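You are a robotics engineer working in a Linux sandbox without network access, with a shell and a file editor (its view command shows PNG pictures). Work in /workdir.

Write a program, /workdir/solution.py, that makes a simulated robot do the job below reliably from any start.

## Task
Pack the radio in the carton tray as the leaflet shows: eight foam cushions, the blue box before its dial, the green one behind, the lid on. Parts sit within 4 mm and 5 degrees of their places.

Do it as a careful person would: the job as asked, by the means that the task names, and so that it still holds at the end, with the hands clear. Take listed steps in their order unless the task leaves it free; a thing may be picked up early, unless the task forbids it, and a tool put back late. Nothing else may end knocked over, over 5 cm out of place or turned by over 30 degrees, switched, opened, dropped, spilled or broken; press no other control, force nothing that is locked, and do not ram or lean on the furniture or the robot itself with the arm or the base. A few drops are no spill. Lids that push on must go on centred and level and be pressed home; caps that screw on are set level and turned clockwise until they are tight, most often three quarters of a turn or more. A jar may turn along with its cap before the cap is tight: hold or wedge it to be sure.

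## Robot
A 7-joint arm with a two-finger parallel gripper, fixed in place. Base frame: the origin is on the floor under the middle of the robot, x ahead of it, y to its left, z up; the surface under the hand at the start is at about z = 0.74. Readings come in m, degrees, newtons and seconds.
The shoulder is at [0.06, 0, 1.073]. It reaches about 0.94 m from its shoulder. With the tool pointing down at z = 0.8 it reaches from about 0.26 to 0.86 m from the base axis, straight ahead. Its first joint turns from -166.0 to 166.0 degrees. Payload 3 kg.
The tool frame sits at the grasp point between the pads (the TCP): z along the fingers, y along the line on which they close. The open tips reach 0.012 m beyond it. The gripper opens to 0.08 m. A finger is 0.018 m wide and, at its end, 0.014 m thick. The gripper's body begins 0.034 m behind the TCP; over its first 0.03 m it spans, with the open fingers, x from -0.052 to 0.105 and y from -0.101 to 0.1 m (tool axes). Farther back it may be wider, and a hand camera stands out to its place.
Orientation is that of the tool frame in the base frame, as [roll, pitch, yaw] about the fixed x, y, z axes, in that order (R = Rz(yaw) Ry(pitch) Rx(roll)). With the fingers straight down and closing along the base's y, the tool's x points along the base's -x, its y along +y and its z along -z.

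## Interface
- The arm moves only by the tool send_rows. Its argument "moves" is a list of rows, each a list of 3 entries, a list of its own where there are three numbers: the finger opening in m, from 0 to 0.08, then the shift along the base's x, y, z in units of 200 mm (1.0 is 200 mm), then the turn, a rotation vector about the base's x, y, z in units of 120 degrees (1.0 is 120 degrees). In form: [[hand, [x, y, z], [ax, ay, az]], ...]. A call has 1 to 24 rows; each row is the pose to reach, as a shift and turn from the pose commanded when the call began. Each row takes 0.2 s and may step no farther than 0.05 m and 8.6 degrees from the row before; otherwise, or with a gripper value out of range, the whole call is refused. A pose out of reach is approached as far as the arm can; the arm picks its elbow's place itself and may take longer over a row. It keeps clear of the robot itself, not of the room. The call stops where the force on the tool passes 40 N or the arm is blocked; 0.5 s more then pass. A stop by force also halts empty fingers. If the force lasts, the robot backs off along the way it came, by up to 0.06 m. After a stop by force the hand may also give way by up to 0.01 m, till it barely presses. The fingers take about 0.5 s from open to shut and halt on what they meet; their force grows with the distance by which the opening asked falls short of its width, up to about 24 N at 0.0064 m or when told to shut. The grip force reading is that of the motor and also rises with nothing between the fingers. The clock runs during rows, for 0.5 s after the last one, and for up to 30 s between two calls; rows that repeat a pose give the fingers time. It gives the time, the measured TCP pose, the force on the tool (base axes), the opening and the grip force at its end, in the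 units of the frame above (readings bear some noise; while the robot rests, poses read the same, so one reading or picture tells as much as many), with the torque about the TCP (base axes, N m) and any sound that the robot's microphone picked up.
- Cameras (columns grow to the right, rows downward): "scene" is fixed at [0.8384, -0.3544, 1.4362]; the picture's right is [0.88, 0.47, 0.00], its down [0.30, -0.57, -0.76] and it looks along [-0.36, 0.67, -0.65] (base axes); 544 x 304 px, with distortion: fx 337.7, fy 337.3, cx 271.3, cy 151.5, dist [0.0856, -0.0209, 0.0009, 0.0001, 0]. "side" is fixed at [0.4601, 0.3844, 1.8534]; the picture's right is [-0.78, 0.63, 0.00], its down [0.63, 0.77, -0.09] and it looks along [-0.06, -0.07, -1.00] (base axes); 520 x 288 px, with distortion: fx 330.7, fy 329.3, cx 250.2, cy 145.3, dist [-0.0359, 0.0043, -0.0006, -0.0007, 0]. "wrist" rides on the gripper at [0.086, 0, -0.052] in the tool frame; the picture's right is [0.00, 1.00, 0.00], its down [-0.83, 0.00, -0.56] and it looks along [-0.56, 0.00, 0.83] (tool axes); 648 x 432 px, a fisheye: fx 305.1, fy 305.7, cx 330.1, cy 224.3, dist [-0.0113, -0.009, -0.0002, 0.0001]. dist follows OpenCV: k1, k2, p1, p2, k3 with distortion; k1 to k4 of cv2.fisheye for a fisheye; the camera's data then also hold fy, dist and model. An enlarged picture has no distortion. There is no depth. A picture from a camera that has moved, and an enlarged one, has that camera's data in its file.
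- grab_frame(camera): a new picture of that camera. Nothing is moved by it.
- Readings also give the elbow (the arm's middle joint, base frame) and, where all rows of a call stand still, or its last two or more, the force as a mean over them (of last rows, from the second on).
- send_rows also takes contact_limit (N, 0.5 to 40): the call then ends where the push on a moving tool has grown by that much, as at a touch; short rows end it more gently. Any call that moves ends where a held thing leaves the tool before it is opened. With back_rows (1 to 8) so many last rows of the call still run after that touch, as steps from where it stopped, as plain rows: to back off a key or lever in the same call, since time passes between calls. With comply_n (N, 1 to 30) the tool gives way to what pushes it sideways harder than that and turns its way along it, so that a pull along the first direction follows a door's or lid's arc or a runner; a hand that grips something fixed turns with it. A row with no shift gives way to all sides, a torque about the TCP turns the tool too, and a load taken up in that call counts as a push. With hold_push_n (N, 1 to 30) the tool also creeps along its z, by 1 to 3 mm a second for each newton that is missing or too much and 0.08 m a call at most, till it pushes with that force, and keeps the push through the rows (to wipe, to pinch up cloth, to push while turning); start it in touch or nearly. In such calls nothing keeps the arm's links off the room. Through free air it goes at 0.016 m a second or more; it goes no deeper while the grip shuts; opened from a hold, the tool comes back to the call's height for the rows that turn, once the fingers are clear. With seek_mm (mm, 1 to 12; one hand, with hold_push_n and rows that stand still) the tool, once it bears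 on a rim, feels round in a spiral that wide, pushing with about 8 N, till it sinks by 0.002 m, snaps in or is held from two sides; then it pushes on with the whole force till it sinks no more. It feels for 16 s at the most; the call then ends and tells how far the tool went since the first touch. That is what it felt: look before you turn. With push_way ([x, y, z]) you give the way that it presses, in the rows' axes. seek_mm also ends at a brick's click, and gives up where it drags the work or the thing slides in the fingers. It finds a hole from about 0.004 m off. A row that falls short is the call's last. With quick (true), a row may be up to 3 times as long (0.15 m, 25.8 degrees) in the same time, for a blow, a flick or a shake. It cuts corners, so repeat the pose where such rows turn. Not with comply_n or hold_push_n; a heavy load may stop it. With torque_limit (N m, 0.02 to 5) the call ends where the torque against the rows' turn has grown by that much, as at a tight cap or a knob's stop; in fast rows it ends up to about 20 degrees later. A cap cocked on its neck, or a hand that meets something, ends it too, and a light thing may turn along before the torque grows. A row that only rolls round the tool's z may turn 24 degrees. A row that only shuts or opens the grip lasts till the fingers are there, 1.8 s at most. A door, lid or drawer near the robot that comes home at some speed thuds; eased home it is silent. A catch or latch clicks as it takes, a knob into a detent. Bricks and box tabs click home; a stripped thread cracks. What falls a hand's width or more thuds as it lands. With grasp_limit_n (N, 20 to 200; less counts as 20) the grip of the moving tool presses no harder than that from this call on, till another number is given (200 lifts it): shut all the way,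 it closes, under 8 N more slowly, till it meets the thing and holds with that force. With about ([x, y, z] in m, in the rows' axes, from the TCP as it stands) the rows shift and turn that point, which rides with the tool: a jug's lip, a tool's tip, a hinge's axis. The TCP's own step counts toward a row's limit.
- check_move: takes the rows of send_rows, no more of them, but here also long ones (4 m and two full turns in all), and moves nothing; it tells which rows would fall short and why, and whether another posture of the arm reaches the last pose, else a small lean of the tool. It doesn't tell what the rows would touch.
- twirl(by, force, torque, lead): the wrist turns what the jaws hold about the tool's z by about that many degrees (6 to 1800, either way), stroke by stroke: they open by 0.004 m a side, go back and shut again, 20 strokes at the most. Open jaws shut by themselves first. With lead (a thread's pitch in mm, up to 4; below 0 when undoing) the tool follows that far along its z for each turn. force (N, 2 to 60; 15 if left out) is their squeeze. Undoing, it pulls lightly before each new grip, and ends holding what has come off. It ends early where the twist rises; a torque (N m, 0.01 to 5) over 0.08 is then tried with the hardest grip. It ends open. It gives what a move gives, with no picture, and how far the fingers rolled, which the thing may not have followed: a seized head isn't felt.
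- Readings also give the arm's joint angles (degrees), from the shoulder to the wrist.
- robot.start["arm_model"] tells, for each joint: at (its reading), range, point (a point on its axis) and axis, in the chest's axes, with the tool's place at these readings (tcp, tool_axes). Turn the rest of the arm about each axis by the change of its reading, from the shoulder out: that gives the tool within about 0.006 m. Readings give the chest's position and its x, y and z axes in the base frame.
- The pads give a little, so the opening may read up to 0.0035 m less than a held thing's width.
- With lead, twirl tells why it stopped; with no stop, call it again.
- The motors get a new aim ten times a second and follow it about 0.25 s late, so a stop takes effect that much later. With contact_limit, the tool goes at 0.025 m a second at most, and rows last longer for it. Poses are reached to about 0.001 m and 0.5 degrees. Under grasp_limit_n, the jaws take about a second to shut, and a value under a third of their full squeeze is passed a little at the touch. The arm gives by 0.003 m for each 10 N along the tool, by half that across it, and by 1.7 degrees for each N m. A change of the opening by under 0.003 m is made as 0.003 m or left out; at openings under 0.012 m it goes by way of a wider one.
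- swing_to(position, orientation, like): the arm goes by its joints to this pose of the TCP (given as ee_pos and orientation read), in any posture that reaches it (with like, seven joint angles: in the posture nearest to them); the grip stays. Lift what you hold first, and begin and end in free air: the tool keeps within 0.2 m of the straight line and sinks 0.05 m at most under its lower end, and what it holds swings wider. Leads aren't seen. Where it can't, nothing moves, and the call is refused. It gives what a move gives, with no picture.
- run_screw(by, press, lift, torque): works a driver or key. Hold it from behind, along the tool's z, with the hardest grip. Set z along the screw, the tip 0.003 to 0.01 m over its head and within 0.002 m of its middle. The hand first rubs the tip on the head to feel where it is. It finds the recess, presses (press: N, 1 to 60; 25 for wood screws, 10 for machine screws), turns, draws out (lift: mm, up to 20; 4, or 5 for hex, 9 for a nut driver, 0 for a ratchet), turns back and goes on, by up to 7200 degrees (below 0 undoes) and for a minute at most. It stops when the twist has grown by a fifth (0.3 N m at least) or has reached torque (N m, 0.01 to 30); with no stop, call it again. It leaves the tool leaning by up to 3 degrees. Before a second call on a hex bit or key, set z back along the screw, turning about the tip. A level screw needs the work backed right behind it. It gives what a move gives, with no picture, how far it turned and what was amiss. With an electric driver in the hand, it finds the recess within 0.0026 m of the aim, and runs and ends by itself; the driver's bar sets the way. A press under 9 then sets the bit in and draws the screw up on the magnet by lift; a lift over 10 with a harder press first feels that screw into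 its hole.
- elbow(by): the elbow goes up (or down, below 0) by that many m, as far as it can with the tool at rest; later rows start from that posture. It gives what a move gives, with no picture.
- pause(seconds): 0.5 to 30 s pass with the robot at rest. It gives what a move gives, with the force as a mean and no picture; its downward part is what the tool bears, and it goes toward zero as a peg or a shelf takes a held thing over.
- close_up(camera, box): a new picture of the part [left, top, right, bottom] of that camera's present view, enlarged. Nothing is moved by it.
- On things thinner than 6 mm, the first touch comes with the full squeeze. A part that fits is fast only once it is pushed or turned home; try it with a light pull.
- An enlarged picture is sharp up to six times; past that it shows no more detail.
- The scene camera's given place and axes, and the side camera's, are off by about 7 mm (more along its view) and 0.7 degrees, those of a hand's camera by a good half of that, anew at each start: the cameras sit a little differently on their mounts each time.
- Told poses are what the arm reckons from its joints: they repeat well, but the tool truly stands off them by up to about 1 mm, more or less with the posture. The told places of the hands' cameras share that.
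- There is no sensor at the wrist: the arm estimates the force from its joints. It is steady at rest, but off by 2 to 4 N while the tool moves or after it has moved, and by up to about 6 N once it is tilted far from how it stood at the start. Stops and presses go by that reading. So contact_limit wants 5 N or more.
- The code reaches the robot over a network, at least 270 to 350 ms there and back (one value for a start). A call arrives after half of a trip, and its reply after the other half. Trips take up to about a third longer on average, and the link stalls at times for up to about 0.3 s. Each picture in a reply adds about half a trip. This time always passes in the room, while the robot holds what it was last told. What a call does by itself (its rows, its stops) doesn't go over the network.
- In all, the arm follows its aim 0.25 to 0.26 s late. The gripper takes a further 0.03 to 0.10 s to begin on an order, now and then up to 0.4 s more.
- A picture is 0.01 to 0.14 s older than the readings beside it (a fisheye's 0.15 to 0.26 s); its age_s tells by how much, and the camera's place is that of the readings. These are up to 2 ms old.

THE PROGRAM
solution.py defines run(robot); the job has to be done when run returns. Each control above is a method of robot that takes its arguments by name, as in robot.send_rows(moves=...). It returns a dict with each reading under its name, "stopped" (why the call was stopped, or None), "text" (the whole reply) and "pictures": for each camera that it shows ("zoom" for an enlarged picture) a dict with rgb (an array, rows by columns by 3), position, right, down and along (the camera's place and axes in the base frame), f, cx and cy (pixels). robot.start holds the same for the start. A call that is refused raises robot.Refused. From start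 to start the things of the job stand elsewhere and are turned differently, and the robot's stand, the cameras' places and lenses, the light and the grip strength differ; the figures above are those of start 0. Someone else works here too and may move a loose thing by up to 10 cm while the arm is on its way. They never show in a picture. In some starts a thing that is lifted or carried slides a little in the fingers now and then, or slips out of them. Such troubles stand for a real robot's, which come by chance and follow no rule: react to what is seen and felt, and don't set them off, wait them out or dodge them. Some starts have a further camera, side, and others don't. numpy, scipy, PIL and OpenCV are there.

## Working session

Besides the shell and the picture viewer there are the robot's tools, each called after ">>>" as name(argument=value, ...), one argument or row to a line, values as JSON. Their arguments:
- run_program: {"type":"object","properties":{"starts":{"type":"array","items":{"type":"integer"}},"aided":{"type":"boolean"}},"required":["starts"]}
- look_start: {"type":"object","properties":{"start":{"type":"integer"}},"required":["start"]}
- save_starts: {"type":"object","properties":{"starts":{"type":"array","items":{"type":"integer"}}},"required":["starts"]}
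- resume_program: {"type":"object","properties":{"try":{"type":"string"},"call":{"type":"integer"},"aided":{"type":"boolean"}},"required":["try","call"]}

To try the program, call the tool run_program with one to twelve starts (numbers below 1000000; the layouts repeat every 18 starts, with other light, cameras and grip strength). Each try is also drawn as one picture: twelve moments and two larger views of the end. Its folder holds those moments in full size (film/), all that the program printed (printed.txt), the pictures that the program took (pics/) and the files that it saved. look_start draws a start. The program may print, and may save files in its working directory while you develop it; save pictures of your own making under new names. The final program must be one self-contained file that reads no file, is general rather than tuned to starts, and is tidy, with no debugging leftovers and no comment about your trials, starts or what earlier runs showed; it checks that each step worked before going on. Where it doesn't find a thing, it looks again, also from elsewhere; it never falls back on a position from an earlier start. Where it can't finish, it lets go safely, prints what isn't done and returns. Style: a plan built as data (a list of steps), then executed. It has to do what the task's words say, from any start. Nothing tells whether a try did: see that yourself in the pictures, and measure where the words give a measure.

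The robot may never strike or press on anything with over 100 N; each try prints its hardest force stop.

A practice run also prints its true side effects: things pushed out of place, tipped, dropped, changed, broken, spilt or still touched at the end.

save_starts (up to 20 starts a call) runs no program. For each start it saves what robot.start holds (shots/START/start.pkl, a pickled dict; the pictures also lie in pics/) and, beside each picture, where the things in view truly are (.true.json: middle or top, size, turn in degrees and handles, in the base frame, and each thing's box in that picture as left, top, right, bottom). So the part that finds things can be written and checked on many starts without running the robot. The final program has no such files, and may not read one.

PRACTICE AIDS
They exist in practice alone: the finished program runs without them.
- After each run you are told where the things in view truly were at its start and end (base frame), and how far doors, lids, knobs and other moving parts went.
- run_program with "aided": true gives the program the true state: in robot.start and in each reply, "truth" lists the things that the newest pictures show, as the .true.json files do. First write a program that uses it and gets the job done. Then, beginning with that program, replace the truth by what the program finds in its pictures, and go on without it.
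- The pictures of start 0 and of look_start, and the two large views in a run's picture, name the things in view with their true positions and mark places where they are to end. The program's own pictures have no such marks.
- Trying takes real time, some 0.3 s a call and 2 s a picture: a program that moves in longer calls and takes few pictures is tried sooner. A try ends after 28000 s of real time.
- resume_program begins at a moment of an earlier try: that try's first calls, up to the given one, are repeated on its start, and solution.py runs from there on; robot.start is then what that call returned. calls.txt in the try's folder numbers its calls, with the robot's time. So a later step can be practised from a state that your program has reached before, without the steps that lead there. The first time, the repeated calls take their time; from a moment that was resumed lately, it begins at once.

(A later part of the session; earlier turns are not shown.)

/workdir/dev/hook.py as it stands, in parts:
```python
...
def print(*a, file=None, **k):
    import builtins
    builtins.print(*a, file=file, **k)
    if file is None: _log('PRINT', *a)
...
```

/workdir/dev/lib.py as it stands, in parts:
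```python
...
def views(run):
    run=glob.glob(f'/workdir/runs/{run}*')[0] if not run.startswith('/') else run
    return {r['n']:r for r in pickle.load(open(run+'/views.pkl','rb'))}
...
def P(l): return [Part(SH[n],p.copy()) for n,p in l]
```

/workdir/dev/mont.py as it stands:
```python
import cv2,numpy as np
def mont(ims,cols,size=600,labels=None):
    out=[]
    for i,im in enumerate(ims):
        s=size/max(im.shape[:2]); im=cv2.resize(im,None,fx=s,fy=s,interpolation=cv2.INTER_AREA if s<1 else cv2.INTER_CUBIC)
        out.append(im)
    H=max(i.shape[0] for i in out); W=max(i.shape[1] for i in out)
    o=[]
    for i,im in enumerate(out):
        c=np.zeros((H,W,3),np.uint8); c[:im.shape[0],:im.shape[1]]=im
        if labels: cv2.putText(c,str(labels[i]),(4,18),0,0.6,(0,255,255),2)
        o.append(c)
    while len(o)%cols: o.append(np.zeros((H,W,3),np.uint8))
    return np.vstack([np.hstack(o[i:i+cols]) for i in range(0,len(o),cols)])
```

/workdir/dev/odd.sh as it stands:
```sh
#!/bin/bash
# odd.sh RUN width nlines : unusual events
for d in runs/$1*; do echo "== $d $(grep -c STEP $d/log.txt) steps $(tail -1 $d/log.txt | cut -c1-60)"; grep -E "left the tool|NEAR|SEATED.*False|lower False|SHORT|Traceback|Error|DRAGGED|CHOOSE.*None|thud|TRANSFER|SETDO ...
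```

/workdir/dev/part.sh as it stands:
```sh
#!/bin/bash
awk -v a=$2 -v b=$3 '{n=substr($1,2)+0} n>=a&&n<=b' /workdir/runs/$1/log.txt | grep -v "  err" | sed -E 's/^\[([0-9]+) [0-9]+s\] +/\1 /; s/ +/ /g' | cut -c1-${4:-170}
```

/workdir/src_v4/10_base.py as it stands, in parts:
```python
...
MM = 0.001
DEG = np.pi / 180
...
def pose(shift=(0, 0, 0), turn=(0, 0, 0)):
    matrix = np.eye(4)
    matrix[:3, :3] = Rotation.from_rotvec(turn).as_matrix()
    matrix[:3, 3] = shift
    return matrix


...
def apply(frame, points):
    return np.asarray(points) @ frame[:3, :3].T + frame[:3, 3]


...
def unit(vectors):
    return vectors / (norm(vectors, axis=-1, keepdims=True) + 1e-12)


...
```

>>> run_program(
  starts=[55,56,57,59,60,61],
  aided=true,
)

```text
start 55: the program ran to its end; ended at 1033 s after 455 calls; force stops 0; side effects: none; picture: runs/039_start55/film.png
truly, at the start (base frame, m): shallow carton tray middle [0.516, 0.423, 0.757], turned -25.0 degrees; foam cushion cap middle [0.172, 0.629, 0.777], turned -44.0 degrees; foam cushion cap middle [0.238, 0.565, 0.777], turned 46.0 degrees; foam cushion cap middle [0.305, 0.501, 0.777], turned 136.0 degrees; foam cushion cap middle [0.374, 0.573, 0.777], turned -134.0 degrees; foam cushion cap middle [0.308, 0.637, 0.777], turned 178.0 degrees; foam cushion cap middle [0.241, 0.701, 0.777], turned -88.0 degrees; foam cushion cap middle [0.377, 0.709, 0.777], turned 4.0 degrees; foam cushion cap middle [0.443, 0.645, 0.777], turned 90.0 degrees; red table radio middle [0.623, 0.172, 0.802], turned -7.0 degrees; blue lead box middle [0.715, 0.074, 0.811], turned 40.0 degrees; green aerial box middle [0.743, 0.041, 0.811], turned 40.0 degrees; carton lid with a handle middle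 [0.802, 0.251, 0.773], turned -50.0 degrees
truly, at the end (base frame, m): shallow carton tray middle [0.54, 0.432, 0.757], turned -20.0 degrees; foam cushion cap middle [0.622, 0.451, 0.772], turned 160.0 degrees; foam cushion cap middle [0.459, 0.414, 0.772], turned -21.0 degrees; foam cushion cap middle [0.489, 0.499, 0.772], turned -110.0 degrees; foam cushion cap middle [0.591, 0.365, 0.772], turned 70.0 degrees; foam cushion cap middle [0.308, 0.637, 0.777], turned 176.0 degrees; foam cushion cap middle [0.241, 0.701, 0.777], turned -94.0 degrees; foam cushion cap middle [0.377, 0.709, 0.777], turned 7.0 degrees; foam cushion cap middle [0.443, 0.645, 0.777], turned 95.0 degrees; red table radio middle [0.541, 0.433, 0.815], turned 160.0 degrees; blue lead box middle [0.564, 0.492, 0.804], turned -21.0 degrees; green aerial box middle [0.667, 0.207, 0.756], turned 32.0 degrees; carton lid with a handle middle [0.805, 0.252, 0.773], turned -51.0 degrees; board for the radio middle [0.751, 0.195, 0.755], turned -50.0 degrees
Stopped because the green box can't be gripped where it is. Not done: green box, high cushion 1, high cushion 2, high cushion 3, high cushion 4, lid

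start 56: the program ran to its end; ended at 526 s after 205 calls; force stops 0; side effects: none; picture: runs/039_start56/film.png
truly, at the start (base frame, m): shallow carton tray middle [0.655, 0.389, 0.757], turned -29.0 degrees; foam cushion cap middle [0.236, 0.566, 0.777], turned -48.0 degrees; foam cushion cap middle [0.298, 0.498, 0.777], turned 42.0 degrees; foam cushion cap middle [0.36, 0.43, 0.777], turned 132.0 degrees; foam cushion cap middle [0.434, 0.497, 0.777], turned -138.0 degrees; foam cushion cap middle [0.372, 0.565, 0.777], turned 174.0 degrees; foam cushion cap middle [0.31, 0.633, 0.777], turned -92.0 degrees; foam cushion cap middle [0.445, 0.633, 0.777], turned 0.0 degrees; foam cushion cap middle [0.507, 0.565, 0.777], turned 87.0 degrees; red table radio middle [0.693, 0.085, 0.802], turned -11.0 degrees; blue lead box middle [0.794, -0.016, 0.811], turned 43.0 degrees; green aerial box middle [0.824, -0.049, 0.811], turned 43.0 degrees; carton lid with a handle middle [0.873, 0.164, 0.773], turned -47.0 degrees; board for foam cushions middle [0.386, 0.579, 0.744], turned -48.0 degrees
truly, at the end (base frame, m): shallow carton tray middle [0.654, 0.39, 0.757], turned -27.0 degrees; foam cushion cap middle [0.696, 0.317, 0.772], turned 63.0 degrees; foam cushion cap middle [0.57, 0.381, 0.772], turned -27.0 degrees; foam cushion cap middle [0.612, 0.463, 0.772], turned -117.0 degrees; foam cushion cap middle [0.738, 0.399, 0.772], turned 153.0 degrees; foam cushion cap middle [0.372, 0.565, 0.777], turned 123.0 degrees; foam cushion cap middle [0.31, 0.633, 0.777], turned -156.0 degrees; foam cushion cap middle [0.445, 0.633, 0.777], turned -33.0 degrees; foam cushion cap middle [0.507, 0.565, 0.777], turned -30.0 degrees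; red table radio middle [0.654, 0.39, 0.815], turned -27.0 degrees; blue lead box middle [0.632, 0.268, 0.747], turned 65.0 degrees; green aerial box middle [0.824, -0.049, 0.811], turned 43.0 degrees; carton lid with a handle middle [0.873, 0.164, 0.773], turned -47.0 degrees; board for the radio middle [0.824, 0.106, 0.755], turned -47.0 degrees; leaflet for the packed radio middle [0.814, 0.564, 0.873], turned -44.0 degrees
Stopped because the blue box can't be gripped where it is. Not done: blue box, green box, high cushion 1, high cushion 2, high cushion 3, high cushion 4, lid

start 57: the program ran to its end; ended at 1054 s after 441 calls; force stops 0; side effects: none; picture: runs/039_start57/film.png
truly, at the start (base frame, m): shallow carton tray middle [0.475, 0.514, 0.757], turned -111.0 degrees; foam cushion cap middle [0.078, 0.685, 0.777], turned -50.0 degrees; foam cushion cap middle [0.138, 0.615, 0.777], turned 40.0 degrees; foam cushion cap middle [0.198, 0.545, 0.777], turned 130.0 degrees; foam cushion cap middle [0.274, 0.61, 0.777], turned -140.0 degrees; foam cushion cap middle [0.214, 0.68, 0.777], turned 172.0 degrees; foam cushion cap middle [0.154, 0.75, 0.777], turned -94.0 degrees; foam cushion cap middle [0.29, 0.745, 0.777], turned -2.0 degrees; foam cushion cap middle [0.35, 0.675, 0.777], turned 85.0 degrees; red table radio middle [0.582, 0.209, 0.802], turned 106.0 degrees; blue lead box middle [0.686, 0.113, 0.811], turned 45.0 degrees; green aerial box middle [0.717, 0.082, 0.811], turned 45.0 degrees; carton lid with a handle middle [0.757, 0.297, 0.773], turned -45.0 degrees
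truly, at the end (base frame, m): shallow carton tray middle [0.474, 0.514, 0.757], turned -110.0 degrees; foam cushion cap middle [0.406, 0.463, 0.772], turned -20.0 degrees; foam cushion cap middle [0.455, 0.596, 0.772], turned -110.0 degrees; foam cushion cap middle [0.541, 0.564, 0.772], turned 160.0 degrees; foam cushion cap middle [0.492, 0.432, 0.772], turned 70.0 degrees; foam cushion cap middle [0.456, 0.596, 0.842], turned -71.0 degrees; foam cushion cap middle [0.408, 0.464, 0.842], turned 31.0 degrees; foam cushion cap middle [0.541, 0.565, 0.842], turned -161.0 degrees; foam cushion cap middle [0.493, 0.432, 0.842], turned 119.0 degrees; red table radio middle [0.474, 0.514, 0.815], turned 70.0 degrees; blue lead box middle [0.535, 0.491, 0.804], turned 70.0 degrees; green aerial box middle [0.414, 0.535, 0.804], turned 70.0 degrees; carton lid with a handle middle [0.474, 0.513, 0.872], turned 70.0 degrees; board for the radio middle [0.711, 0.237, 0.755], turned -45.0 degrees; leaflet for the packed radio middle [0.671, 0.692, 0.873], turned -46.0 degrees

start 59: the program ran to its end; ended at 1223 s after 401 calls; force stops 0; side effects: none; picture: runs/039_start59/film.png
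truly, at the start (base frame, m): shallow carton tray middle [0.569, 0.313, 0.757], turned -24.0 degrees; foam cushion cap middle [0.176, 0.44, 0.777], turned -35.0 degrees; foam cushion cap middle [0.251, 0.387, 0.777], turned 55.0 degrees; foam cushion cap middle [0.326, 0.334, 0.777], turned 145.0 degrees; foam cushion cap middle [0.384, 0.416, 0.777], turned -125.0 degrees; foam cushion cap middle [0.308, 0.469, 0.777], turned -173.0 degrees; foam cushion cap middle [0.233, 0.522, 0.777], turned -79.0 degrees; foam cushion cap middle [0.366, 0.55, 0.777], turned 13.0 degrees; foam cushion cap middle [0.441, 0.498, 0.777], turned 99.0 degrees; red table radio middle [0.6, 0.021, 0.802], turned -45.0 degrees; blue lead box middle [0.684, -0.062, 0.811], turned 45.0 degrees; green aerial box middle [0.715, -0.093, 0.811], turned 45.0 degrees; carton lid with a handle middle [0.754, 0.122, 0.773], turned -45.0 degrees; board for the radio middle [0.708, 0.062, 0.755], turned -45.0 degrees
truly, at the end (base frame, m): shallow carton tray middle [0.571, 0.31, 0.757], turned -24.0 degrees; foam cushion cap middle [0.617, 0.24, 0.772], turned 66.0 degrees; foam cushion cap middle [0.487, 0.297, 0.772], turned -24.0 degrees; foam cushion cap middle [0.524, 0.381, 0.772], turned -114.0 degrees; foam cushion cap middle [0.654, 0.324, 0.772], turned 156.0 degrees; foam cushion cap middle [0.308, 0.469, 0.777], turned -154.0 degrees; foam cushion cap middle [0.233, 0.522, 0.777], turned -55.0 degrees; foam cushion cap middle [0.366, 0.55, 0.777], turned 5.0 degrees; foam cushion cap middle [0.441, 0.498, 0.777], turned 68.0 degrees; red table radio middle [0.571, 0.31, 0.815], turned -24.0 degrees; blue lead box middle [0.544, 0.252, 0.804], turned -24.0 degrees; green aerial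 box middle [0.601, 0.017, 0.756], turned -44.0 degrees; carton lid with a handle middle [0.754, 0.123, 0.773], turned -45.0 degrees; board for the radio middle [0.708, 0.062, 0.755], turned -45.0 degrees; leaflet for the packed radio middle [0.74, 0.5, 0.873], turned -44.0 degrees; board for foam cushions middle [0.32, 0.485, 0.744], turned -35.0 degrees
Stopped because the step 'green box' keeps failing. Not done: green box, high cushion 1, high cushion 2, high cushion 3, high cushion 4, lid

start 60: the program ran to its end; ended at 555 s after 218 calls; force stops 0; side effects: none; picture: runs/039_start60/film.png
truly, at the start (base frame, m): shallow carton tray middle [0.46, 0.366, 0.757], turned -88.0 degrees; foam cushion cap middle [0.093, 0.628, 0.777], turned -49.0 degrees; foam cushion cap middle [0.153, 0.559, 0.777], turned 41.0 degrees; foam cushion cap middle [0.213, 0.49, 0.777], turned 131.0 degrees; foam cushion cap middle [0.289, 0.555, 0.777], turned -139.0 degrees; foam cushion cap middle [0.228, 0.625, 0.777], turned 173.0 degrees; foam cushion cap middle [0.168, 0.694, 0.777], turned -93.0 degrees; foam cushion cap middle [0.304, 0.69, 0.777], turned -1.0 degrees; foam cushion cap middle [0.364, 0.621, 0.777], turned 85.0 degrees; red table radio middle [0.59, 0.133, 0.802], turned -61.0 degrees; blue lead box middle [0.677, 0.034, 0.811], turned 39.0 degrees; green aerial box middle [0.704, 0.0, 0.811], turned 39.0 degrees; carton lid with a handle middle [0.766, 0.21, 0.773], turned -51.0 degrees; board for foam cushions middle [0.243, 0.638, 0.744], turned -49.0 degrees
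truly, at the end (base frame, m): shallow carton tray middle [0.431, 0.314, 0.757], turned -81.0 degrees; foam cushion cap middle [0.397, 0.238, 0.772], turned 9.0 degrees; foam cushion cap middle [0.375, 0.377, 0.772], turned -81.0 degrees; foam cushion cap middle [0.465, 0.391, 0.772], turned -171.0 degrees; foam cushion cap middle [0.487, 0.252, 0.772], turned 99.0 degrees; foam cushion cap middle [0.228, 0.625, 0.777], turned -170.0 degrees; foam cushion cap middle [0.168, 0.694, 0.777], turned -61.0 degrees; foam cushion cap middle [0.304, 0.69, 0.777], turned -6.0 degrees; foam cushion cap middle [0.364, 0.621, 0.777], turned 49.0 degrees; red table radio middle [0.43, 0.314, 0.815], turned -81.0 degrees; blue lead box middle [0.677, 0.034, 0.811], turned 39.0 degrees; green aerial box middle [0.704, 0.0, 0.811], turned 39.0 degrees; carton lid with a handle middle [0.766, 0.21, 0.773], turned -51.0 degrees; board for the radio middle [0.714, 0.155, 0.755], turned -51.0 degrees; leaflet for the packed radio middle [0.679, 0.624, 0.873], turned -45.0 degrees
Stopped because the pack isn't to be seen. Not done: radio, find the dial, blue box, green box, high cushion 1, high cushion 2, high cushion 3, high cushion 4, lid

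start 61: the program ran to its end; ended at 1273 s after 506 calls; force stops 0; side effects: none; picture: runs/039_start61/film.png
truly, at the start (base frame, m): shallow carton tray middle [0.612, 0.395, 0.757], turned 29.0 degrees; foam cushion cap middle [0.258, 0.552, 0.777], turned -37.0 degrees; foam cushion cap middle [0.332, 0.496, 0.777], turned 53.0 degrees; foam cushion cap middle [0.405, 0.441, 0.777], turned 143.0 degrees; foam cushion cap middle [0.465, 0.52, 0.777], turned -127.0 degrees; foam cushion cap middle [0.392, 0.576, 0.777], turned -175.0 degrees; foam cushion cap middle [0.319, 0.631, 0.777], turned -81.0 degrees; foam cushion cap middle [0.452, 0.655, 0.777], turned 11.0 degrees; foam cushion cap middle [0.526, 0.6, 0.777], turned 97.0 degrees; red table radio middle [0.766, 0.1, 0.802], turned -50.0 degrees; blue lead box middle [0.842, 0.01, 0.811], turned 40.0 degrees; green aerial box middle [0.87, -0.024, 0.811], turned 40.0 degrees; carton lid with a handle middle [0.927, 0.187, 0.773], turned -50.0 degrees
truly, at the end (base frame, m): shallow carton tray middle [0.611, 0.397, 0.757], turned 29.0 degrees; foam cushion cap middle [0.527, 0.402, 0.772], turned -61.0 degrees; foam cushion cap middle [0.651, 0.471, 0.772], turned -151.0 degrees; foam cushion cap middle [0.572, 0.322, 0.772], turned 29.0 degrees; foam cushion cap middle [0.695, 0.391, 0.772], turned 119.0 degrees; foam cushion cap middle [0.694, 0.391, 0.842], turned 159.0 degrees; foam cushion cap middle [0.528, 0.402, 0.842], turned -12.0 degrees; foam cushion cap middle [0.651, 0.47, 0.842], turned -112.0 degrees; foam cushion cap middle [0.572, 0.322, 0.842], turned 85.0 degrees; red table radio middle [0.611, 0.396, 0.815], turned 29.0 degrees; blue lead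 box middle [0.643, 0.342, 0.804], turned 30.0 degrees; green aerial box middle [0.58, 0.452, 0.804], turned 29.0 degrees; carton lid with a handle middle [0.611, 0.396, 0.872], turned 29.0 degrees; board for foam cushions middle [0.404, 0.592, 0.744], turned -37.0 degrees; leaflet for the packed radio middle [0.858, 0.57, 0.873], turned -45.0 degrees
```

```bash
cd /workdir && for s in 55 56 59 60; do dev/odd.sh 039_start$s 160 22 | grep -v "w 0.04[789]" | grep -v SCORE; done
```

```text
== runs/039_start55 19 steps [453 1032s] END real 1120 cpu 161
[74 176s] lower False [ 0.3  0.2 37.9][-0.1  0.1  0.1] [-0.2 -0.3 -0.1]
[80 185s] lower False [ 0.2  0.5 38.4][0.1 0.1 0.1] [ 0.3  0.1 -2.1]
[80 185s] SETDOWN [377.  567.6 750. ] lean 3 head 61
[172 377s] STOP MEDDLE the held thing left the tool [516.1 420.7 919.3] F [0.6, -1.1, -0.2] w 0.0279
[193 419s] NEAR [517. 421. 860.] [('shallo', [513, 442, 757], 0), ('foam c', [563, 374, 772], 0), ('foam c', [430, 425, 779], 17), ('foam c', [463, 509, 772], 0
[197 450s] SEATED False low (71, 46, 3.7, 180)
[201 460s] SEATED False low (71, 46, 3.7, 180)
[205 468s] TRANSFER radio [533. 435. 828.] -> radio lean 27 head -105
[213 485s] SETDOWN [621.3 164.4 750. ] lean 0 head 111
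[248 558s] SEATED False low (-71, -46, 3.7, 0)
[253 570s] SEATED False low (-71, -46, 3.7, 0)
[253 570s] SEATED False low (71, -46, 3.7, 90)
[257 581s] SEATED False low (71, -46, 3.7, 90)
[271 606s] lower False [ 0.   0.3 38.2][2.7 0.2 0.2] [ 0.  -0.7 -0.4]
[275 611s] lower False [-0.1 -0.3 38.4][-0.1  0.2 -0.3] [ 0.  -0.1 -1.6]
[275 611s] SETDOWN [377.  567.6 750. ] lean 3 head -27
[290 642s] FINDPACK [539.2 428.4 756.8]
[294 652s] SEATED False low (-71, 46, 3.7, 270)
[299 664s] SEATED False low (-71, 46, 3.7, 270)
[402 881s] STOP MEDDLE the held thing left the tool [564.1 491.6 968.6] F [1.0, 0.6, -0.8] w 0.0266
[410 894s] NEAR [564. 492. 919.] [('shallo', [540, 432, 757], 0), ('foam c', [622, 451, 772], 0), ('foam c', [489, 499, 772], 0), ('foam c', [591, 365, 772], 0)
[435 958s] STOP MEDDLE the held thing left the tool [684.  182.4 975.5] F [0.7, -1.6, -0.8] w 0.0266
== runs/039_start56 10 steps [203 525s] END real 600 cpu 99
[139 346s] STOP MEDDLE the held thing left the tool [694.9 116.3 918.5] F [-0.3, -2.5, 1.4] w 0.0281
[147 360s] NEAR [695. 116. 859.] [('red ta', [696, 84, 802], 0)]
[186 455s] STOP MEDDLE the held thing left the tool [686.9 250.8 975.2] F [0.6, -0.6, -0.7] w 0.0265
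[194 469s] NEAR [687. 251. 926.] [('foam c', [696, 317, 772], 0), ('blue l', [632, 268, 747], 90)]
[202 502s] CHOOSE blueflat (0, -64.5, -18, 0) None
[202 502s] DRAGGED from blueflat [631.  267.7 747.6] tilt 0
[202 502s] DRAGGED to False [631.  267.7 747.6] lean 10
[202 502s] PRINT Stopped because the blue box can't be gripped where it is. Not done: blue box, green box, high cushion 1, high cushion 2, high cushion 3, high 
== runs/039_start59 20 steps [399 1222s] END real 1324 cpu 355
[145 350s] STOP MEDDLE the held thing left the tool [604.7 164.6 919.8] F [0.2, -2.3, -0.9] w 0.0279
[153 363s] NEAR [605. 165. 860.] [('foam c', [617, 240, 772], 0), ('red ta', [603, 93, 816], 16)]
[193 459s] STOP row 7: the held thing left the tool [664.7  30.4 974.8] F [3.7, -1.8, 0.2] w 0.0 heard: thud
[201 474s] NEAR [665.  30. 925.] [('blue l', [677, -30, 809], 0), ('carton', [754, 123, 773], 0)]
[245 586s] STOP MEDDLE the held thing left the tool [694.4 168.9 995. ] F [0.5, 0.1, 0.3] w 0.0267
[266 651s] NEAR [695. 168. 946.] [('foam c', [617, 240, 772], 0), ('carton', [754, 123, 773], 0)]
[274 691s] CHOOSE greenflat (0, 64.5, -18, 180) None
[274 691s] TRANSFER greenflat [622.  31. 756.] -> greenflat lean 0 head -36
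[280 724s] SETDOWN [601.   16.7 750. ] lean 0 head -1
[296 757s] CHOOSE greenflat (0, 64.5, -18, 180) None
[296 757s] TRANSFER greenflat [601.  17. 756.] -> green lean 35 head -178
[309 815s] CHOOSE greenflat (0, 64.5, -18, 180) None
[309 815s] TRANSFER greenflat [601.  17. 756.] -> green lean 35 head -178
[322 873s] CHOOSE greenflat (0, 64.5, -18, 180) None
[322 873s] TRANSFER greenflat [601.  17. 756.] -> green lean 35 head -178
[335 931s] CHOOSE greenflat (0, 64.5, -18, 180) None
[335 931s] TRANSFER greenflat [601.  17. 756.] -> green lean 35 head -178
[348 990s] CHOOSE greenflat (0, 64.5, -18, 180) None
[348 990s] TRANSFER greenflat [601.  17. 756.] -> green lean 35 head -178
[361 1048s] CHOOSE greenflat (0, 64.5, -18, 180) None
[361 1048s] TRANSFER greenflat [601.  17. 756.] -> green lean 35 head -178
[374 1107s] CHOOSE greenflat (0, 64.5, -18, 180) None
== runs/039_start60 6 steps [213 553s] END real 629 cpu 128
[140 341s] STOP MEDDLE the held thing left the tool [457.2 366.2 918.4] F [0.9, -0.2, -0.3] w 0.0279
[188 477s] NEAR [457. 366. 859.] [('shallo', [431, 314, 757], 0), ('foam c', [375, 377, 772], 0), ('foam c', [465, 391, 772], 0), ('foam c', [487, 252, 772], 0)
[198 517s] FINDPACK [445.3 358.7 756.8]
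[208 541s] FINDPACK [424.5 355.8 756.8]
[212 551s] PRINT Stopped because the pack isn't to be seen. Not done: radio, find the dial, blue box, green box, high cushion 1, high cushion 2, high cushion 3,
```

```bash
cd /workdir && dev/part.sh 039_start59 280 312 170 | grep -v -E "is_seated|see_group"; echo; dev/part.sh 039_start55 435 455 170 | grep -v -E "is_seated|see_group"; echo; dev/part.sh 039_start55 66 82 170;  dev/part.sh 039_start55 266 276 170; echo; dev/part.sh 039_start60 136 213 150 | grep -v "adopt"
```

```text
280 SETDOWN [601. 16.7 750. ] lean 0 head -1
283 v88 see_held greenflatx1 0.41/91 moved [-0.3 0.9 -0. ][ 0.3 0.1 -0.1] 
285 STOP row 1: touch [601.2 17.2 762.6] F [1.0, -2.3, 0.0] w 0.0744
291 STEP 13 green box
296 v91+92 inspect greenflatx1 0.88/318 moved [ 0.4 0.4 -0.7][ 0.1 -0. 0. ] vs [-0.3 0. 0.2] yaw -0.1 tilt 0.0/90
296 v91+92 inspect greenflatx1 0.88/318 moved [0. 0. 0.][-0. 0. -0.] vs [-0.3 0. 0.2] yaw -0.1 tilt 0.0/90
296 CHOOSE greenflat (0, 64.5, -18, 180) None
296 TRANSFER greenflat [601. 17. 756.] -> green lean 35 head -178
299 v93 pick greenflatx1 0.45/107 moved [0.3 0.2 0.7][-0.1 -0. -0.1] vs [-0.6 0. 0.9] yaw -0.2 tilt 0.1/90
304 STEP 14 green box
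309 v96+97 inspect greenflatx1 0.88/318 moved [-0. -0.2 -0.4][-0.2 0. 0. ] vs [-0.1 0.1 -0.2] yaw -0.1 tilt 0.2/90
309 v96+97 inspect greenflatx1 0.88/318 moved [0. 0. 0.][-0.1 0. -0. ] vs [-0.1 0.1 -0.1] yaw -0.1 tilt 0.1/90
309 CHOOSE greenflat (0, 64.5, -18, 180) None
309 TRANSFER greenflat [601. 17. 756.] -> green lean 35 head -178
312 v98 pick greenflatx1 0.36/107 moved [0.3 0.2 1.1][-0.1 0. -0.1] vs [-0.5 0.2 1. ] yaw -0.2 tilt 0.2/90

435 STOP MEDDLE the held thing left the tool [684. 182.4 975.5] F [0.7, -1.6, -0.8] w 0.0266
443 v135+136+137 search_round greenx1 0.00/136 moved [ 3.3 5.8 -8.2][0.9 0.4 0.5] vs [-142.7 167.3 39.5] yaw 38.6 tilt 0.9/90
443 v135 discover_level greenx1 0.00/129 moved [ -5.5 -14. 6. ][ 0.1 -0. 8.6] vs [ 1.9 36.8 55. ] yaw 6.6 tilt 0.1/90
443 v135 discover_level greenx1 0.00/129 moved [-12.9 -12.8 6.1][ 0.2 -0.1 2.5] vs [ 1.1 37.7 55.1] yaw 6.5 tilt 0.2/90
443 v135 discover_level greenx1 0.00/129 moved [ -7.5 -15.3 2.3][-0. -0. 5.3] vs [ 9.8 27.4 51.3] yaw 9.3 tilt 0.0/90
443 v135 discover_level greenflatx1 0.53/131 moved [-0.4 -0.2 2.2][-0.1 -0. 1.4] vs [ 0.9 -1.2 -1.2] yaw -0.6 tilt 0.1/90
443 v135 discover_level greenedgex1 0.00/149 moved [17.4 -0.1 -0.5][-0.1 0.1 -0.6] vs [23.1 27.6 26.5] yaw 3.4 tilt 0.1/90
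443 v135 discover_level greenedgex1 0.00/149 moved [18.1 4.8 -0.8][-0. 0. 2.7] vs [48.7 -8. 26.2] yaw 6.7 tilt 0.0/90
443 v135 discover_level greenedgex1 0.26/131 moved [ 1.7 -0.6 1.7][-0. 0. 5.3] vs [-17.5 69.2 28.7] yaw 3.3 tilt 0.0/90
443 v136 discover_level greenx1 0.00/101 moved [ 17. -11.6 2.3][ 0.1 -0. -1.5] vs [-24.9 5.4 51.3] yaw -3.5 tilt 0.1/90
443 v136 discover_level greenx1 0.00/101 moved [ 7.3 12.8 -2.1][-0. -0. -2.1] vs [-77.3 -35.3 46.9] yaw -4.1 tilt 0.1/90
443 v136 discover_level greenx1 0.23/101 moved [ 8.4 -2.1 8.1][ 0.3 -0.2 -4.7] vs [-31.4 -1.1 57.1] yaw -0.7 tilt 0.3/90
443 v136 discover_level greenflatx1 0.87/141 moved [-1.1 0.3 3.4][ 0. -0.1 1.4] vs [-0.2 -1.1 0. ] yaw -0.6 tilt 0.1/90
443 v136 discover_level greenflatx1 0.27/141 moved [ -1.1 -24.4 2.8][ 0.1 -0. -178.6] vs [-19.8 31.5 -0.6] yaw -0.6 tilt 0.1/90
443 v136 discover_level greenedgex1 0.04/124 moved [-13.7 2.4 -1.6][ 0. 0.1 -175.4] vs [-54.1 -42.8 25.4] yaw 2.6 tilt 0.1/90
443 v136 discover_level greenedgex1 0.00/126 moved [13. 11.9 0.8][ 0.1 0. 175.9] vs [ 6.5 7.3 27.8] yaw -0.1 tilt 0.0/90
443 v136 discover_level greenedgex1 0.03/99 moved [12.8 -1.3 -0.2][ 0. -0.1 5.9] vs [-40.6 52.3 26.8] yaw 15.9 tilt 0.1/90
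443 v137 discover_level greenx1 0.00/129 moved [ 11. -11.4 3.2][ 0.2 -0.1 2.2] vs [ 16.3 -35.4 52.2] yaw 0.2 tilt 0.2/90
443 v137 discover_level greenx1 0.19/129 moved [ 3.1 -2.2 -3.3][ 0. 0. -0.8] vs [-21.9 -70.9 45.7] yaw -2.8 tilt 0.0/90
443 v137 discover_level greenx1 0.19/129 moved [-2.9 -1.1 -3.9][ 0. 0. -0.7] vs [-21.9 -70.7 45.1] yaw -2.7 tilt 0.0/90
443 v137 discover_level greenflatx1 0.88/159 moved [-1.5 -0.4 3.5][ 0. -0. 1.4] vs [ 0.3 -1.1 0.2] yaw -0.6 tilt 0.0/90
443 v137 discover_level greenflatx1 0.20/159 moved [-2. -0.8 3. ][ 0. 0. -178.8] vs [-32. 52.3 -0.4] yaw -0.8 tilt 0.0/90
443 v137 discover_level greenedgex1 0.00/149 moved [13.5 -9.4 0.3][ 0. 0. -2.4] vs [ 41.3 -32.4 27.3] yaw 1.6 tilt 0.0/90
443 v137 discover_level greenedgex1 0.00/149 moved [-14.4 -14.1 -1. ][-0. -0. 1.5] vs [-24.6 -78.1 26. ] yaw -0.5 tilt 0.0/90
443 v137 discover_level greenedgex1 0.14/131 moved [-3.1 3.7 4.5][ 0. 0.1 -178.6] vs [-52.8 -13.2 31.5] yaw -0.6 tilt 0.0/90
443 v135+136+137 adopt greenflatx1 0.89/425 moved [ 0.3 0.1 -0.6][-0.1 -1. 0. ] vs [ 0.3 -1. -0.4] yaw -0.6 tilt 1.0/90
443 discover 6 [('high', [447, 640, 772], 0), ('greenflat', [667, 206, 755], 1)] missing {}
443 NEAR [684. 182. 926.] [('green ', [667, 207, 756], 90)]
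447 STEP 19 green box
452 v140+141 inspect greenflatx1 0.91/318 moved [-0.5 -0. 0.6][-0. 0.5 0. ] vs [ 0. -1.2 0.2] yaw -0.6 tilt 0.5/90
452 v140+141 inspect greenflatx1 0.91/318 moved [-0.1 0. 0.1][-0. -0.1 0. ] vs [-0. -1.2 0.3] yaw -0.6 tilt 0.1/90
452 CHOOSE greenflat (0, 64.5, -18, 180) None
452 DRAGGED from greenflat [667. 205.8 756.1] tilt 0
452 DRAGGED to False [667. 205.8 756.1] lean 10
452 PRINT Stopped because the green box can't be gripped where it is. Not done: green box, high cushion 1, high cushion 2, high cushion 3, high cushion 4, lid
453 SCORE low 0.5/0,1.8/1,0.6/0,0.6/0,227.4/16,319.6/16,237.6/27,152.7/25 radio 1.4/0 blue 2.1/1 green 226.7/38 lid 335.3/31
453 END real 1120 cpu 161

67 fingers 0 -> 8.1 F [ 1. -0.3 -0.5]
71 v26 see_held lowx1 0.74/90 moved [-0.7 0.6 -3. ][ 0.8 2.2 -0.3] 
71 v26 see_group trayx2 0.86/167 moved [ 0.2 -0.2 0.5][ 0. -0.1 -0.1] vs [-0. -0.5 0.3] yaw -0.0 tilt 0.1/0
73 STOP row 2: touch [492.5 506.4 796.8] F [0.4, -0.5, -1.0] w 0.0079
74 lower False [ 0.3 0.2 37.9][-0.1 0.1 0.1] [-0.2 -0.3 -0.1]
77 v27 see_held lowx1 0.74/90 moved [-0. 0.3 0. ][ 0.5 -0. -0.1] 
77 v27 see_group trayx2 0.85/148 moved [-0.2 -0.3 0.4][ 0. -0. -0.] vs [ 0.2 -0.3 0.2] yaw -0.0 tilt 0.1/0
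79 STOP row 1: touch [491.9 507. 796.6] F [-0.2, -0.7, 0.7] w 0.0079
80 lower False [ 0.2 0.5 38.4][0.1 0.1 0.1] [ 0.3 0.1 -2.1]
80 SETDOWN [377. 567.6 750. ] lean 3 head 61
266 fingers 0 -> 8.3 F [ 0.6 -1. -0.3]
270 v84 see_held lowx1 0.84/85 moved [-1.9 0. -4.2][ 0.2 2.8 -0.2] 
270 v84 see_group trayx3 0.32/212 moved [ 0. -2. 0.1][ 0.1 -0.2 1.4] vs [-28.2 9.3 -0.1] yaw 0.9 tilt 0.2/0
271 lower False [ 0. 0.3 38.2][2.7 0.2 0.2] [ 0. -0.7 -0.4]
274 v85 see_held lowx1 0.81/85 moved [-0.1 0.1 -0.1][-0.1 -0. 0. ] 
274 v85 see_group trayx3 0.34/188 moved [ 0.2 -1.6 0.7][ 0.1 -0. 1.8] vs [-28.4 9. 0.5] yaw 1.2 tilt 0.1/0
275 lower False [-0.1 -0.3 38.4][-0.1 0.2 -0.3] [ 0. -0.1 -1.6]
275 SETDOWN [377. 567.6 750. ] lean 3 head -27

137 fingers 0 -> 15.9 F [ 0.1 -0.2 0.6]
140 STOP MEDDLE the held thing left the tool [457.2 366.2 918.4] F [0.9, -0.2, -0.3] w 0.0279
146 elbow JOINTS [84.5, -17.3, -40.5, 137.9, -13.3, 55.9, 10.3] [0.1101, -0.0391, 1.3931]
149 v44+45+46 see_group trayx5 0.00/2138 moved [0.8 1.5 0.3][-0. -0. 0.1] vs [25.3 52.3 0.1] yaw -7.0 tilt 0.0/0
149 v44+45+46 search_round radiox1 0.45/480 moved [-32.1 32.6 -1. ][0.1 0.5 6.8] vs [-3.6 18.9 -1.1] yaw -0.2 tilt 0.5/0
149 v44 discover_level radiox1 0.59/180 moved [-7.3 -7.2 -6.5][ 0. 0. -3.4] vs [-26.6 22.8 31.7] yaw -0.4 tilt 0.0/0
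149 v45 discover_level radiox1 0.47/153 moved [-0.9 -5.7 1.1][ 0.3 0.1 -3.2] vs [-18.5 -22.7 39.3] yaw -0.2 tilt 0.3/0
149 v45 discover_level radiox1 0.16/146 moved [-8.1 -4.2 -2.2][-0. -0. -4.9] vs [23.1 -5. 36. ] yaw 28.1 tilt 0.0/0
149 v45 discover_level radiox1 0.37/156 moved [-27. -10. -6.4][0.1 0.1 2.5] vs [-22.3 4.5 31.8] yaw -0.5 tilt 0.2/0
149 v46 discover_level radiox1 0.57/149 moved [ 8.3 3.1 -8.6][ 0. -0.1 -3.1] vs [ 15.2 -21.4 29.6] yaw -0.1 tilt 0.1/0
149 v46 discover_level radiox1 0.25/135 moved [ 8.2 6.8 -5. ][-0. -0.1 8.6] vs [-33. -12. 33.2] yaw 35.6 tilt 0.1/0
149 v46 discover_level radiox1 0.44/149 moved [-19.8 1.1 -8.1][-0. -0. -3.2] vs [12.3 -2.2 30.1] yaw -0.2 tilt 0.0/0
149 discover 7 [('blue', [675, 32, 804], 0), ('green', [701, 1, 805], 0)] missing {'radio': 1}
162 v52 discover_level radiox1 0.24/103 moved [-1.7 -0.2 -0.7][ 0. -0. 0.7] vs [ 11. -112.7 -17.5] yaw 3.7 tilt 0.0/0
162 v48 discover_level radiox1 0.58/156 moved [-2.7 4.9 -3.6][ 0.3 -0.2 -3.2] vs [-28. 12.1 34.6] yaw -0.2 tilt 0.4/0
162 v49 discover_level radiox1 0.38/91 moved [ 0.8 2.9 -6.4][-0.1 -0. -0.4] vs [-0.5 12.8 31.8] yaw 2.6 tilt 0.1/0
162 v50 discover_level radiox1 0.60/139 moved [ 1.6 -0.8 5.7][ 0. -0.1 -3.3] vs [ -0.1 -27.8 43.9] yaw -0.3 tilt 0.1/0
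162 v50 discover_level radiox1 0.52/139 moved [-18.1 -7.3 -15.9][-0. -0.1 2.5] vs [ 1.4 -0.6 22.3] yaw -0.5 tilt 0.1/0
162 discover 7 [('blue', [675, 32, 804], 0), ('green', [701, 1, 805], 0)] missing {'radio': 1}
178 v55 discover_level radiox1 0.46/142 moved [-15. -3.9 0.6][ 0. 0. -3.6] vs [ -5.5 -34.9 38.8] yaw -0.6 tilt 0.1/0
178 v57 discover_level radiox1 0.53/156 moved [ 0.2 4. -1.3][0.4 0. 2.7] vs [-15.6 -20.8 36.9] yaw -0.3 tilt 0.4/0
178 v57 discover_level radiox1 0.09/175 moved [ 1.7 -1. -0.1][-0. -0. -0.7] vs [22. 10.8 38.1] yaw 2.3 tilt 0.0/0
178 v59 discover_level radiox1 0.55/180 moved [-4.1 -2.4 -0.8][ 0.1 -0.1 -3.6] vs [-35.3 19.4 37.4] yaw -0.6 tilt 0.1/0
178 v59 discover_level radiox1 0.21/183 moved [-3.9 28.4 -0.9][-0.1 -0.1 4. ] vs [-3.5 26.4 37.3] yaw -5.0 tilt 0.1/0
178 discover 7 [('blue', [675, 32, 804], 0), ('green', [701, 1, 805], 0)] missing {'radio': 1}
188 v62 discover_level radiox1 0.50/153 moved [-5. 3. 0.9][ 0.2 -0. -3. ] vs [-24.6 -3.1 39.1] yaw -0.0 tilt 0.2/0
188 v62 discover_level radiox1 0.15/149 moved [-2.7 0.5 -1.4][ 0.1 -0.1 2.6] vs [ 17. -11.6 36.8] yaw -0.4 tilt 0.1/0
188 v63 discover_level radiox1 0.53/149 moved [-1.2 0.5 1. ][-0.1 0.1 3.8] vs [ 14.6 -34.3 39.2] yaw 6.8 tilt 0.1/0
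188 v63 discover_level radiox1 0.39/144 moved [-18.2 7. -8.2][ 0.3 -0.1 0.4] vs [ 5. -6. 30.] yaw 3.4 tilt 0.3/0
188 discover 7 [('blue', [675, 32, 804], 0), ('green', [701, 1, 805], 0)] missing {'radio': 1}
188 NEAR [457. 366. 859.] [('shallo', [431, 314, 757], 0), ('foam c', [375, 377, 772], 0), ('foam c', [465, 391, 772], 0), ('foam c', [487, 252, 772],
194 v66+67 see_group trayx5 0.00/1470 moved [ 0.6 -1.4 1. ][-0. -0.1 0.6] vs [28.2 52.3 0.8] yaw -6.5 tilt 0.1/0
198 FINDPACK [445.3 358.7 756.8]
201 send_rows JOINTS [-29.9, -8.7, 82.3, 139.5, -0.9, 37.9, 69.9] [0.0691, 0.0891, 1.387]
202 v70+71 see_group trayx5 0.01/1410 moved [ 0.2 -2.7 0.1][ 0. -0.1 -1.1] vs [16.9 45.3 -0.1] yaw -2.0 tilt 0.1/0
208 FINDPACK [424.5 355.8 756.8]
212 v74+75 see_group trayx5 0.11/1391 moved [-23. 0.5 -0.5][ 0. -0.3 0.4] vs [-3.6 19.1 -0.7] yaw -0.2 tilt 0.3/0
212 PRINT Stopped because the pack isn't to be seen. Not done: radio, find the dial, blue box, green box, high cushion 1, high cushion 2, high cushion
213 SCORE low 1.4/0,0.6/0,0.5/0,1.1/0,288.1/1,378.4/20,320.9/15,244.4/40 radio 1.0/0 blue 342.5/30 green 385.7/30 lid 364.5/30
213 END real 629 cpu 128
```

```bash
cd /workdir/dev && cat > t20.py <<'E'
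# held parts: estimated slide against the truth, in the tool's frame
from lib import *
import os
KN={'low':'foam cushion cap','high':'foam cushion cap','radio':'red table radio','lid':'carton lid with a handle','blue':'blue lead box','green':'green aerial box'}
rows=[]
for d in sorted(sum([glob.glob(f'/workdir/runs/{r}*') for r in ('029','031','033','034','039')],[])):
    R=views(d)
    for n,r in R.items():
        for f in r['fits']:
            if f['who']=='see_held' and f['parts'][0][0] in KN:
                nm=f['parts'][0][0]; b,a=P(f['parts'])[0],P(f['found'])[0]; tool=f['frame'][0]
                T=[x for x in r['truth'] if x['name']==KN[nm]]
                if not T: continue
                mid=lambda p: apply(p.pose,(0,0,p.shape.blocks[:,1,2].max()/2))
                x=min(T,key=lambda x:norm(mid(b)-x['centre']))
                est=tool[:3,:3].T@(mid(a)-mid(b))/MM; tru=tool[:3,:3].T@(x['centre']-mid(b))/MM
                rows.append((os.path.basename(d),n,nm,f['score'],est,tru,np.arccos(min(1,unit(a.pose[:3,2])[2]))/DEG,x['tilt']))
pickle.dump(rows,open('/tmp/held.pkl','wb'))
for nm in KN:
    L=[r for r in rows if r[2]==nm]; E=np.array([r[4]-r[5] for r in L]); print(nm,len(L),'median err',np.median(E,0),'score min',min(r[3] for r in L).round(2))
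    for r in L:
        if max(abs(r[4][[0,2]]))>1.8 or max(abs(r[4]-r[5]-np.median(E,0))[[0,2]])>2.5: print('   ',r[0],r[1],'%.2f'%r[3],'est',r[4].round(1),'true',r[5].round(1),'tilt %.1f'%r[6],r[7])
E
python t20.py | head -70
```

```text
low 148 median err [-0.25 -8.01 -0.29] score min 0.59
    029_start25 20 0.82 est [ 1.5 -1.  -2. ] true [-0.3  9.7 -0.4] tilt 1.2 1
    029_start27 20 0.86 est [ 1.  -0.5 -2.2] true [ 0.8 10.1 -0.2] tilt 0.9 1
    029_start27 50 0.86 est [ 1.9  0.4 -2.5] true [ 0.5 -8.3 -0.9] tilt 1.4 1
    029_start33 28 0.81 est [ 2.2  0.2 -0.9] true [2.4 9.2 0.1] tilt 1.5 1
    029_start33 34 0.81 est [ 2.4 -0.6 -1.4] true [ 3.8 10.7 -0.9] tilt 1.8 2
    029_start33 40 0.76 est [2.  0.7 1.3] true [  1.9 -11.3   0.8] tilt 0.7 1
    029_start34 38 0.80 est [ 2.9 -0.1 -1.1] true [  1.9 -10.2   0.3] tilt 1.3 1
    029_start38 26 0.75 est [ 2.6  0.3 -4. ] true [-0.1  8.3 -1.1] tilt 1.3 5
    029_start38 27 0.73 est [-0.   0.   0.1] true [-3.3  7.8  2.7] tilt 0.2 4
    029_start38 28 0.72 est [-0.1 -0.3 -0. ] true [-2.7  7.5  2.8] tilt 0.6 4
    031_start36 20 0.82 est [ 2.6 -0.5 -0.6] true [2.3 9.4 0.1] tilt 1.9 4
    031_start36 38 0.76 est [-0.8  0.6 -4.5] true [-0.9 -9.9 -4.4] tilt 0.7 0
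    031_start37 32 0.82 est [ 1.8  0.8 -1.9] true [ 1.4 -9.7 -0.5] tilt 1.9 1
    031_start39 26 0.85 est [ 3.  -1.5 -2.3] true [ 2.8  8.8 -1.4] tilt 1.5 3
    031_start39 32 0.73 est [-1.1 -0.2 -2.1] true [-1.2 -9.4 -1.1] tilt 1.3 3
    031_start40 38 0.59 est [ 0.8  0.7 -2.1] true [-0.3 -7.  -1.1] tilt 0.6 5
    031_start41 38 0.83 est [-0.6  0.9 -2.3] true [-0.   9.1 -1.4] tilt 1.4 1
    031_start41 50 0.73 est [-2.7  1.3 -0.6] true [ -2.  -10.1  -0.5] tilt 1.6 2
    031_start42 26 0.81 est [ 0.6 -0.4 -2. ] true [ 1.4  8.7 -1.1] tilt 1.2 2
    031_start43 20 0.77 est [-0.8 -0.1 -2.3] true [-0.4 10.  -1. ] tilt 1.1 1
    031_start43 38 0.84 est [ 0.4  0.2 -2. ] true [ 1.  -9.7 -1.3] tilt 1.5 2
    031_start44 38 0.83 est [ 0.8  1.1 -1.9] true [ 0.6 11.7 -0.1] tilt 0.3 0
    031_start45 20 0.77 est [ 1.8 -0.3 -2.6] true [ 2.  10.5 -1.1] tilt 1.5 3
    031_start45 26 0.78 est [-1.7 -1.9 -2.5] true [-2.8  9.4 -1.6] tilt 1.5 4
    031_start47 32 0.81 est [ 2.9  0.6 -0.8] true [ 2.2 -9.2 -0.1] tilt 1.7 1
    033_start58 79 0.82 est [ 5.5 -0.   6.7] true [ 5.5 -0.5  5.9] tilt 0.9 90
    033_start58 85 0.77 est [-2.4 -0.2  0.1] true [-2.3  9.8  0.6] tilt 1.0 90
    034_start49 26 0.83 est [ 0.2 -1.  -5.5] true [ 2.   9.8 -5.2] tilt 1.5 1
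    034_start49 32 0.75 est [ 0.3  0.7 -5.2] true [  0.5 -10.5  -5.6] tilt 1.5 2
    034_start50 34 0.84 est [-0.3  0.4 -1.8] true [-1.6 10.4 -0.8] tilt 1.9 1
    034_start50 48 0.78 est [-0.5  0.9 -1.9] true [-1.6 -9.  -1.5] tilt 2.1 90
    034_start50 147 0.76 est [ 0.7  0.4 -2.3] true [ 0.1 10.  -0.6] tilt 2.4 89
    034_start51 26 0.83 est [-0.3 -0.5 -2.2] true [-0.8 11.   0.6] tilt 1.4 2
    034_start52 40 0.83 est [ 1.2  1.6 -2.1] true [  0.5 -10.6  -0.5] tilt 1.5 1
    034_start53 28 0.77 est [-2.1  0.8 -0.2] true [ 0.2 10.  -1.2] tilt 1.7 91
    034_start53 54 0.84 est [-0.8  0.5 -4.3] true [ 1.1  8.9 -6.1] tilt 2.1 1
    034_start54 32 0.82 est [-0.7  0.4 -4.3] true [-1.4 -9.2 -3.5] tilt 0.3 0
    034_start54 38 0.75 est [ 0.   1.2 -6.5] true [ 0.5 -9.4 -5.8] tilt 0.1 0
    039_start55 26 0.74 est [ 0.3 -0.2 -2.5] true [-1.5  8.  -0.7] tilt 2.3 4
    039_start55 46 0.84 est [ 0.8  0.8 -2. ] true [  0.  -10.4  -0.2] tilt 1.7 1
    039_start55 74 0.76 est [ 0.6  0.8 -7.1] true [-0.1 -9.4 -6.8] tilt 0.7 0
    039_start55 84 0.84 est [-0.8 -0.6 -3.6] true [-0.8 10.2 -4.3] tilt 2.7 1
    039_start55 104 0.77 est [-0.7  0.8 -3.8] true [-0.7 -9.  -4.2] tilt 1.5 0
    039_start56 38 0.80 est [ 2.6  0.7 -2.4] true [  2.8 -10.4  -1.2] tilt 2.0 2
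    039_start60 38 0.86 est [ 1.1  1.5 -3. ] true [ 0.3 -9.5 -0.7] tilt 1.7 1
high 117 median err [-0.43 -0.05 -0.03] score min 0.61
    029_start29 95 0.77 est [ 0.7 -0.3  2.2] true [ 0.1 -0.2  2.9] tilt 1.8 87
    029_start34 95 0.80 est [-1.1 -0.9  4.3] true [-1.7 -0.3  3.8] tilt 4.6 90
    029_start38 79 0.64 est [-2.5 -0.6  0.2] true [-2.1  0.4 -0.2] tilt 0.4 90
    031_start36 65 0.74 est [ 2.3 -0.3 -0.2] true [ 2.  -0.1 -0.2] tilt 0.8 90
    031_start45 83 0.72 est [-1.9  0.1 -0.8] true [ 0.   0.7 -0.9] tilt 0.3 90
    031_start47 89 0.81 est [ 1.9  0.7 -1.5] true [ 1.7 -0.3 -0.9] tilt 0.7 90
    034_start49 131 0.69 est [-2.  -0.8 -0.6] true [-0.2 -0.2 -0.4] tilt 0.8 90
    034_start50 121 0.70 est [ 1.8 -0.3 -0.4] true [ 1.1  1.3 -0.5] tilt 0.6 90
    034_start50 153 0.68 est [2.6 0.8 0.1] true [ 1.1 -0.1  1.9] tilt 0.6 179
    034_start52 85 0.75 est [-1.3 -0.4  4.7] true [3.1 0.4 3.8] tilt 1.4 90
    034_start52 91 0.73 est [3.9 0.6 2.3] true [ 2.7 -0.1  3.3] tilt 3.6 87
    034_start52 103 0.73 est [-0.8  0.3  4.9] true [ 3.7 -0.5  3.7] tilt 2.9 86
    039_start61 121 0.82 est [0.9 0.1 2.1] true [1.  1.1 3.3] tilt 1.3 90
radio 34 median err [-0.08  0.09  0.11] score min 0.75
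    029_start27 56 0.79 est [-3.2  1.   0.4] true [ 0.2  1.7 -0.2] tilt 1.3 0
    029_start27 57 0.81 est [ 4.9 -0.2 -0.2] true [ 4.8  0.9 -0.8] tilt 3.0 3
    029_start34 44 0.80 est [1.8 0.1 3.3] true [ 1.  -0.3  2.8] tilt 0.4 0
    031_start47 44 0.89 est [ 2.3  1.1 -0.3] true [ 2.2  0.  -0.8] tilt 0.3 0
    034_start50 60 0.90 est [ 2.7  0.5 -0.7] true [ 1.8 -0.3 -0.2] tilt 0.2 0
    039_start56 52 0.80 est [-0.2 -1.   3.4] true [-0.4  0.3  3.6] tilt 0.3 0
    039_start57 64 0.88 est [ 3.1  1.7 -0.1] true [ 3.6  0.8 -0.7] tilt 0.1 0
lid 25 median err [ 0.04 -0.07 -0.33] score min 0.59
    031_start42 89 0.70 est [-1.9  0.2 -0.3] true [-0.3 -1.   0.2] tilt 0.2 0
```

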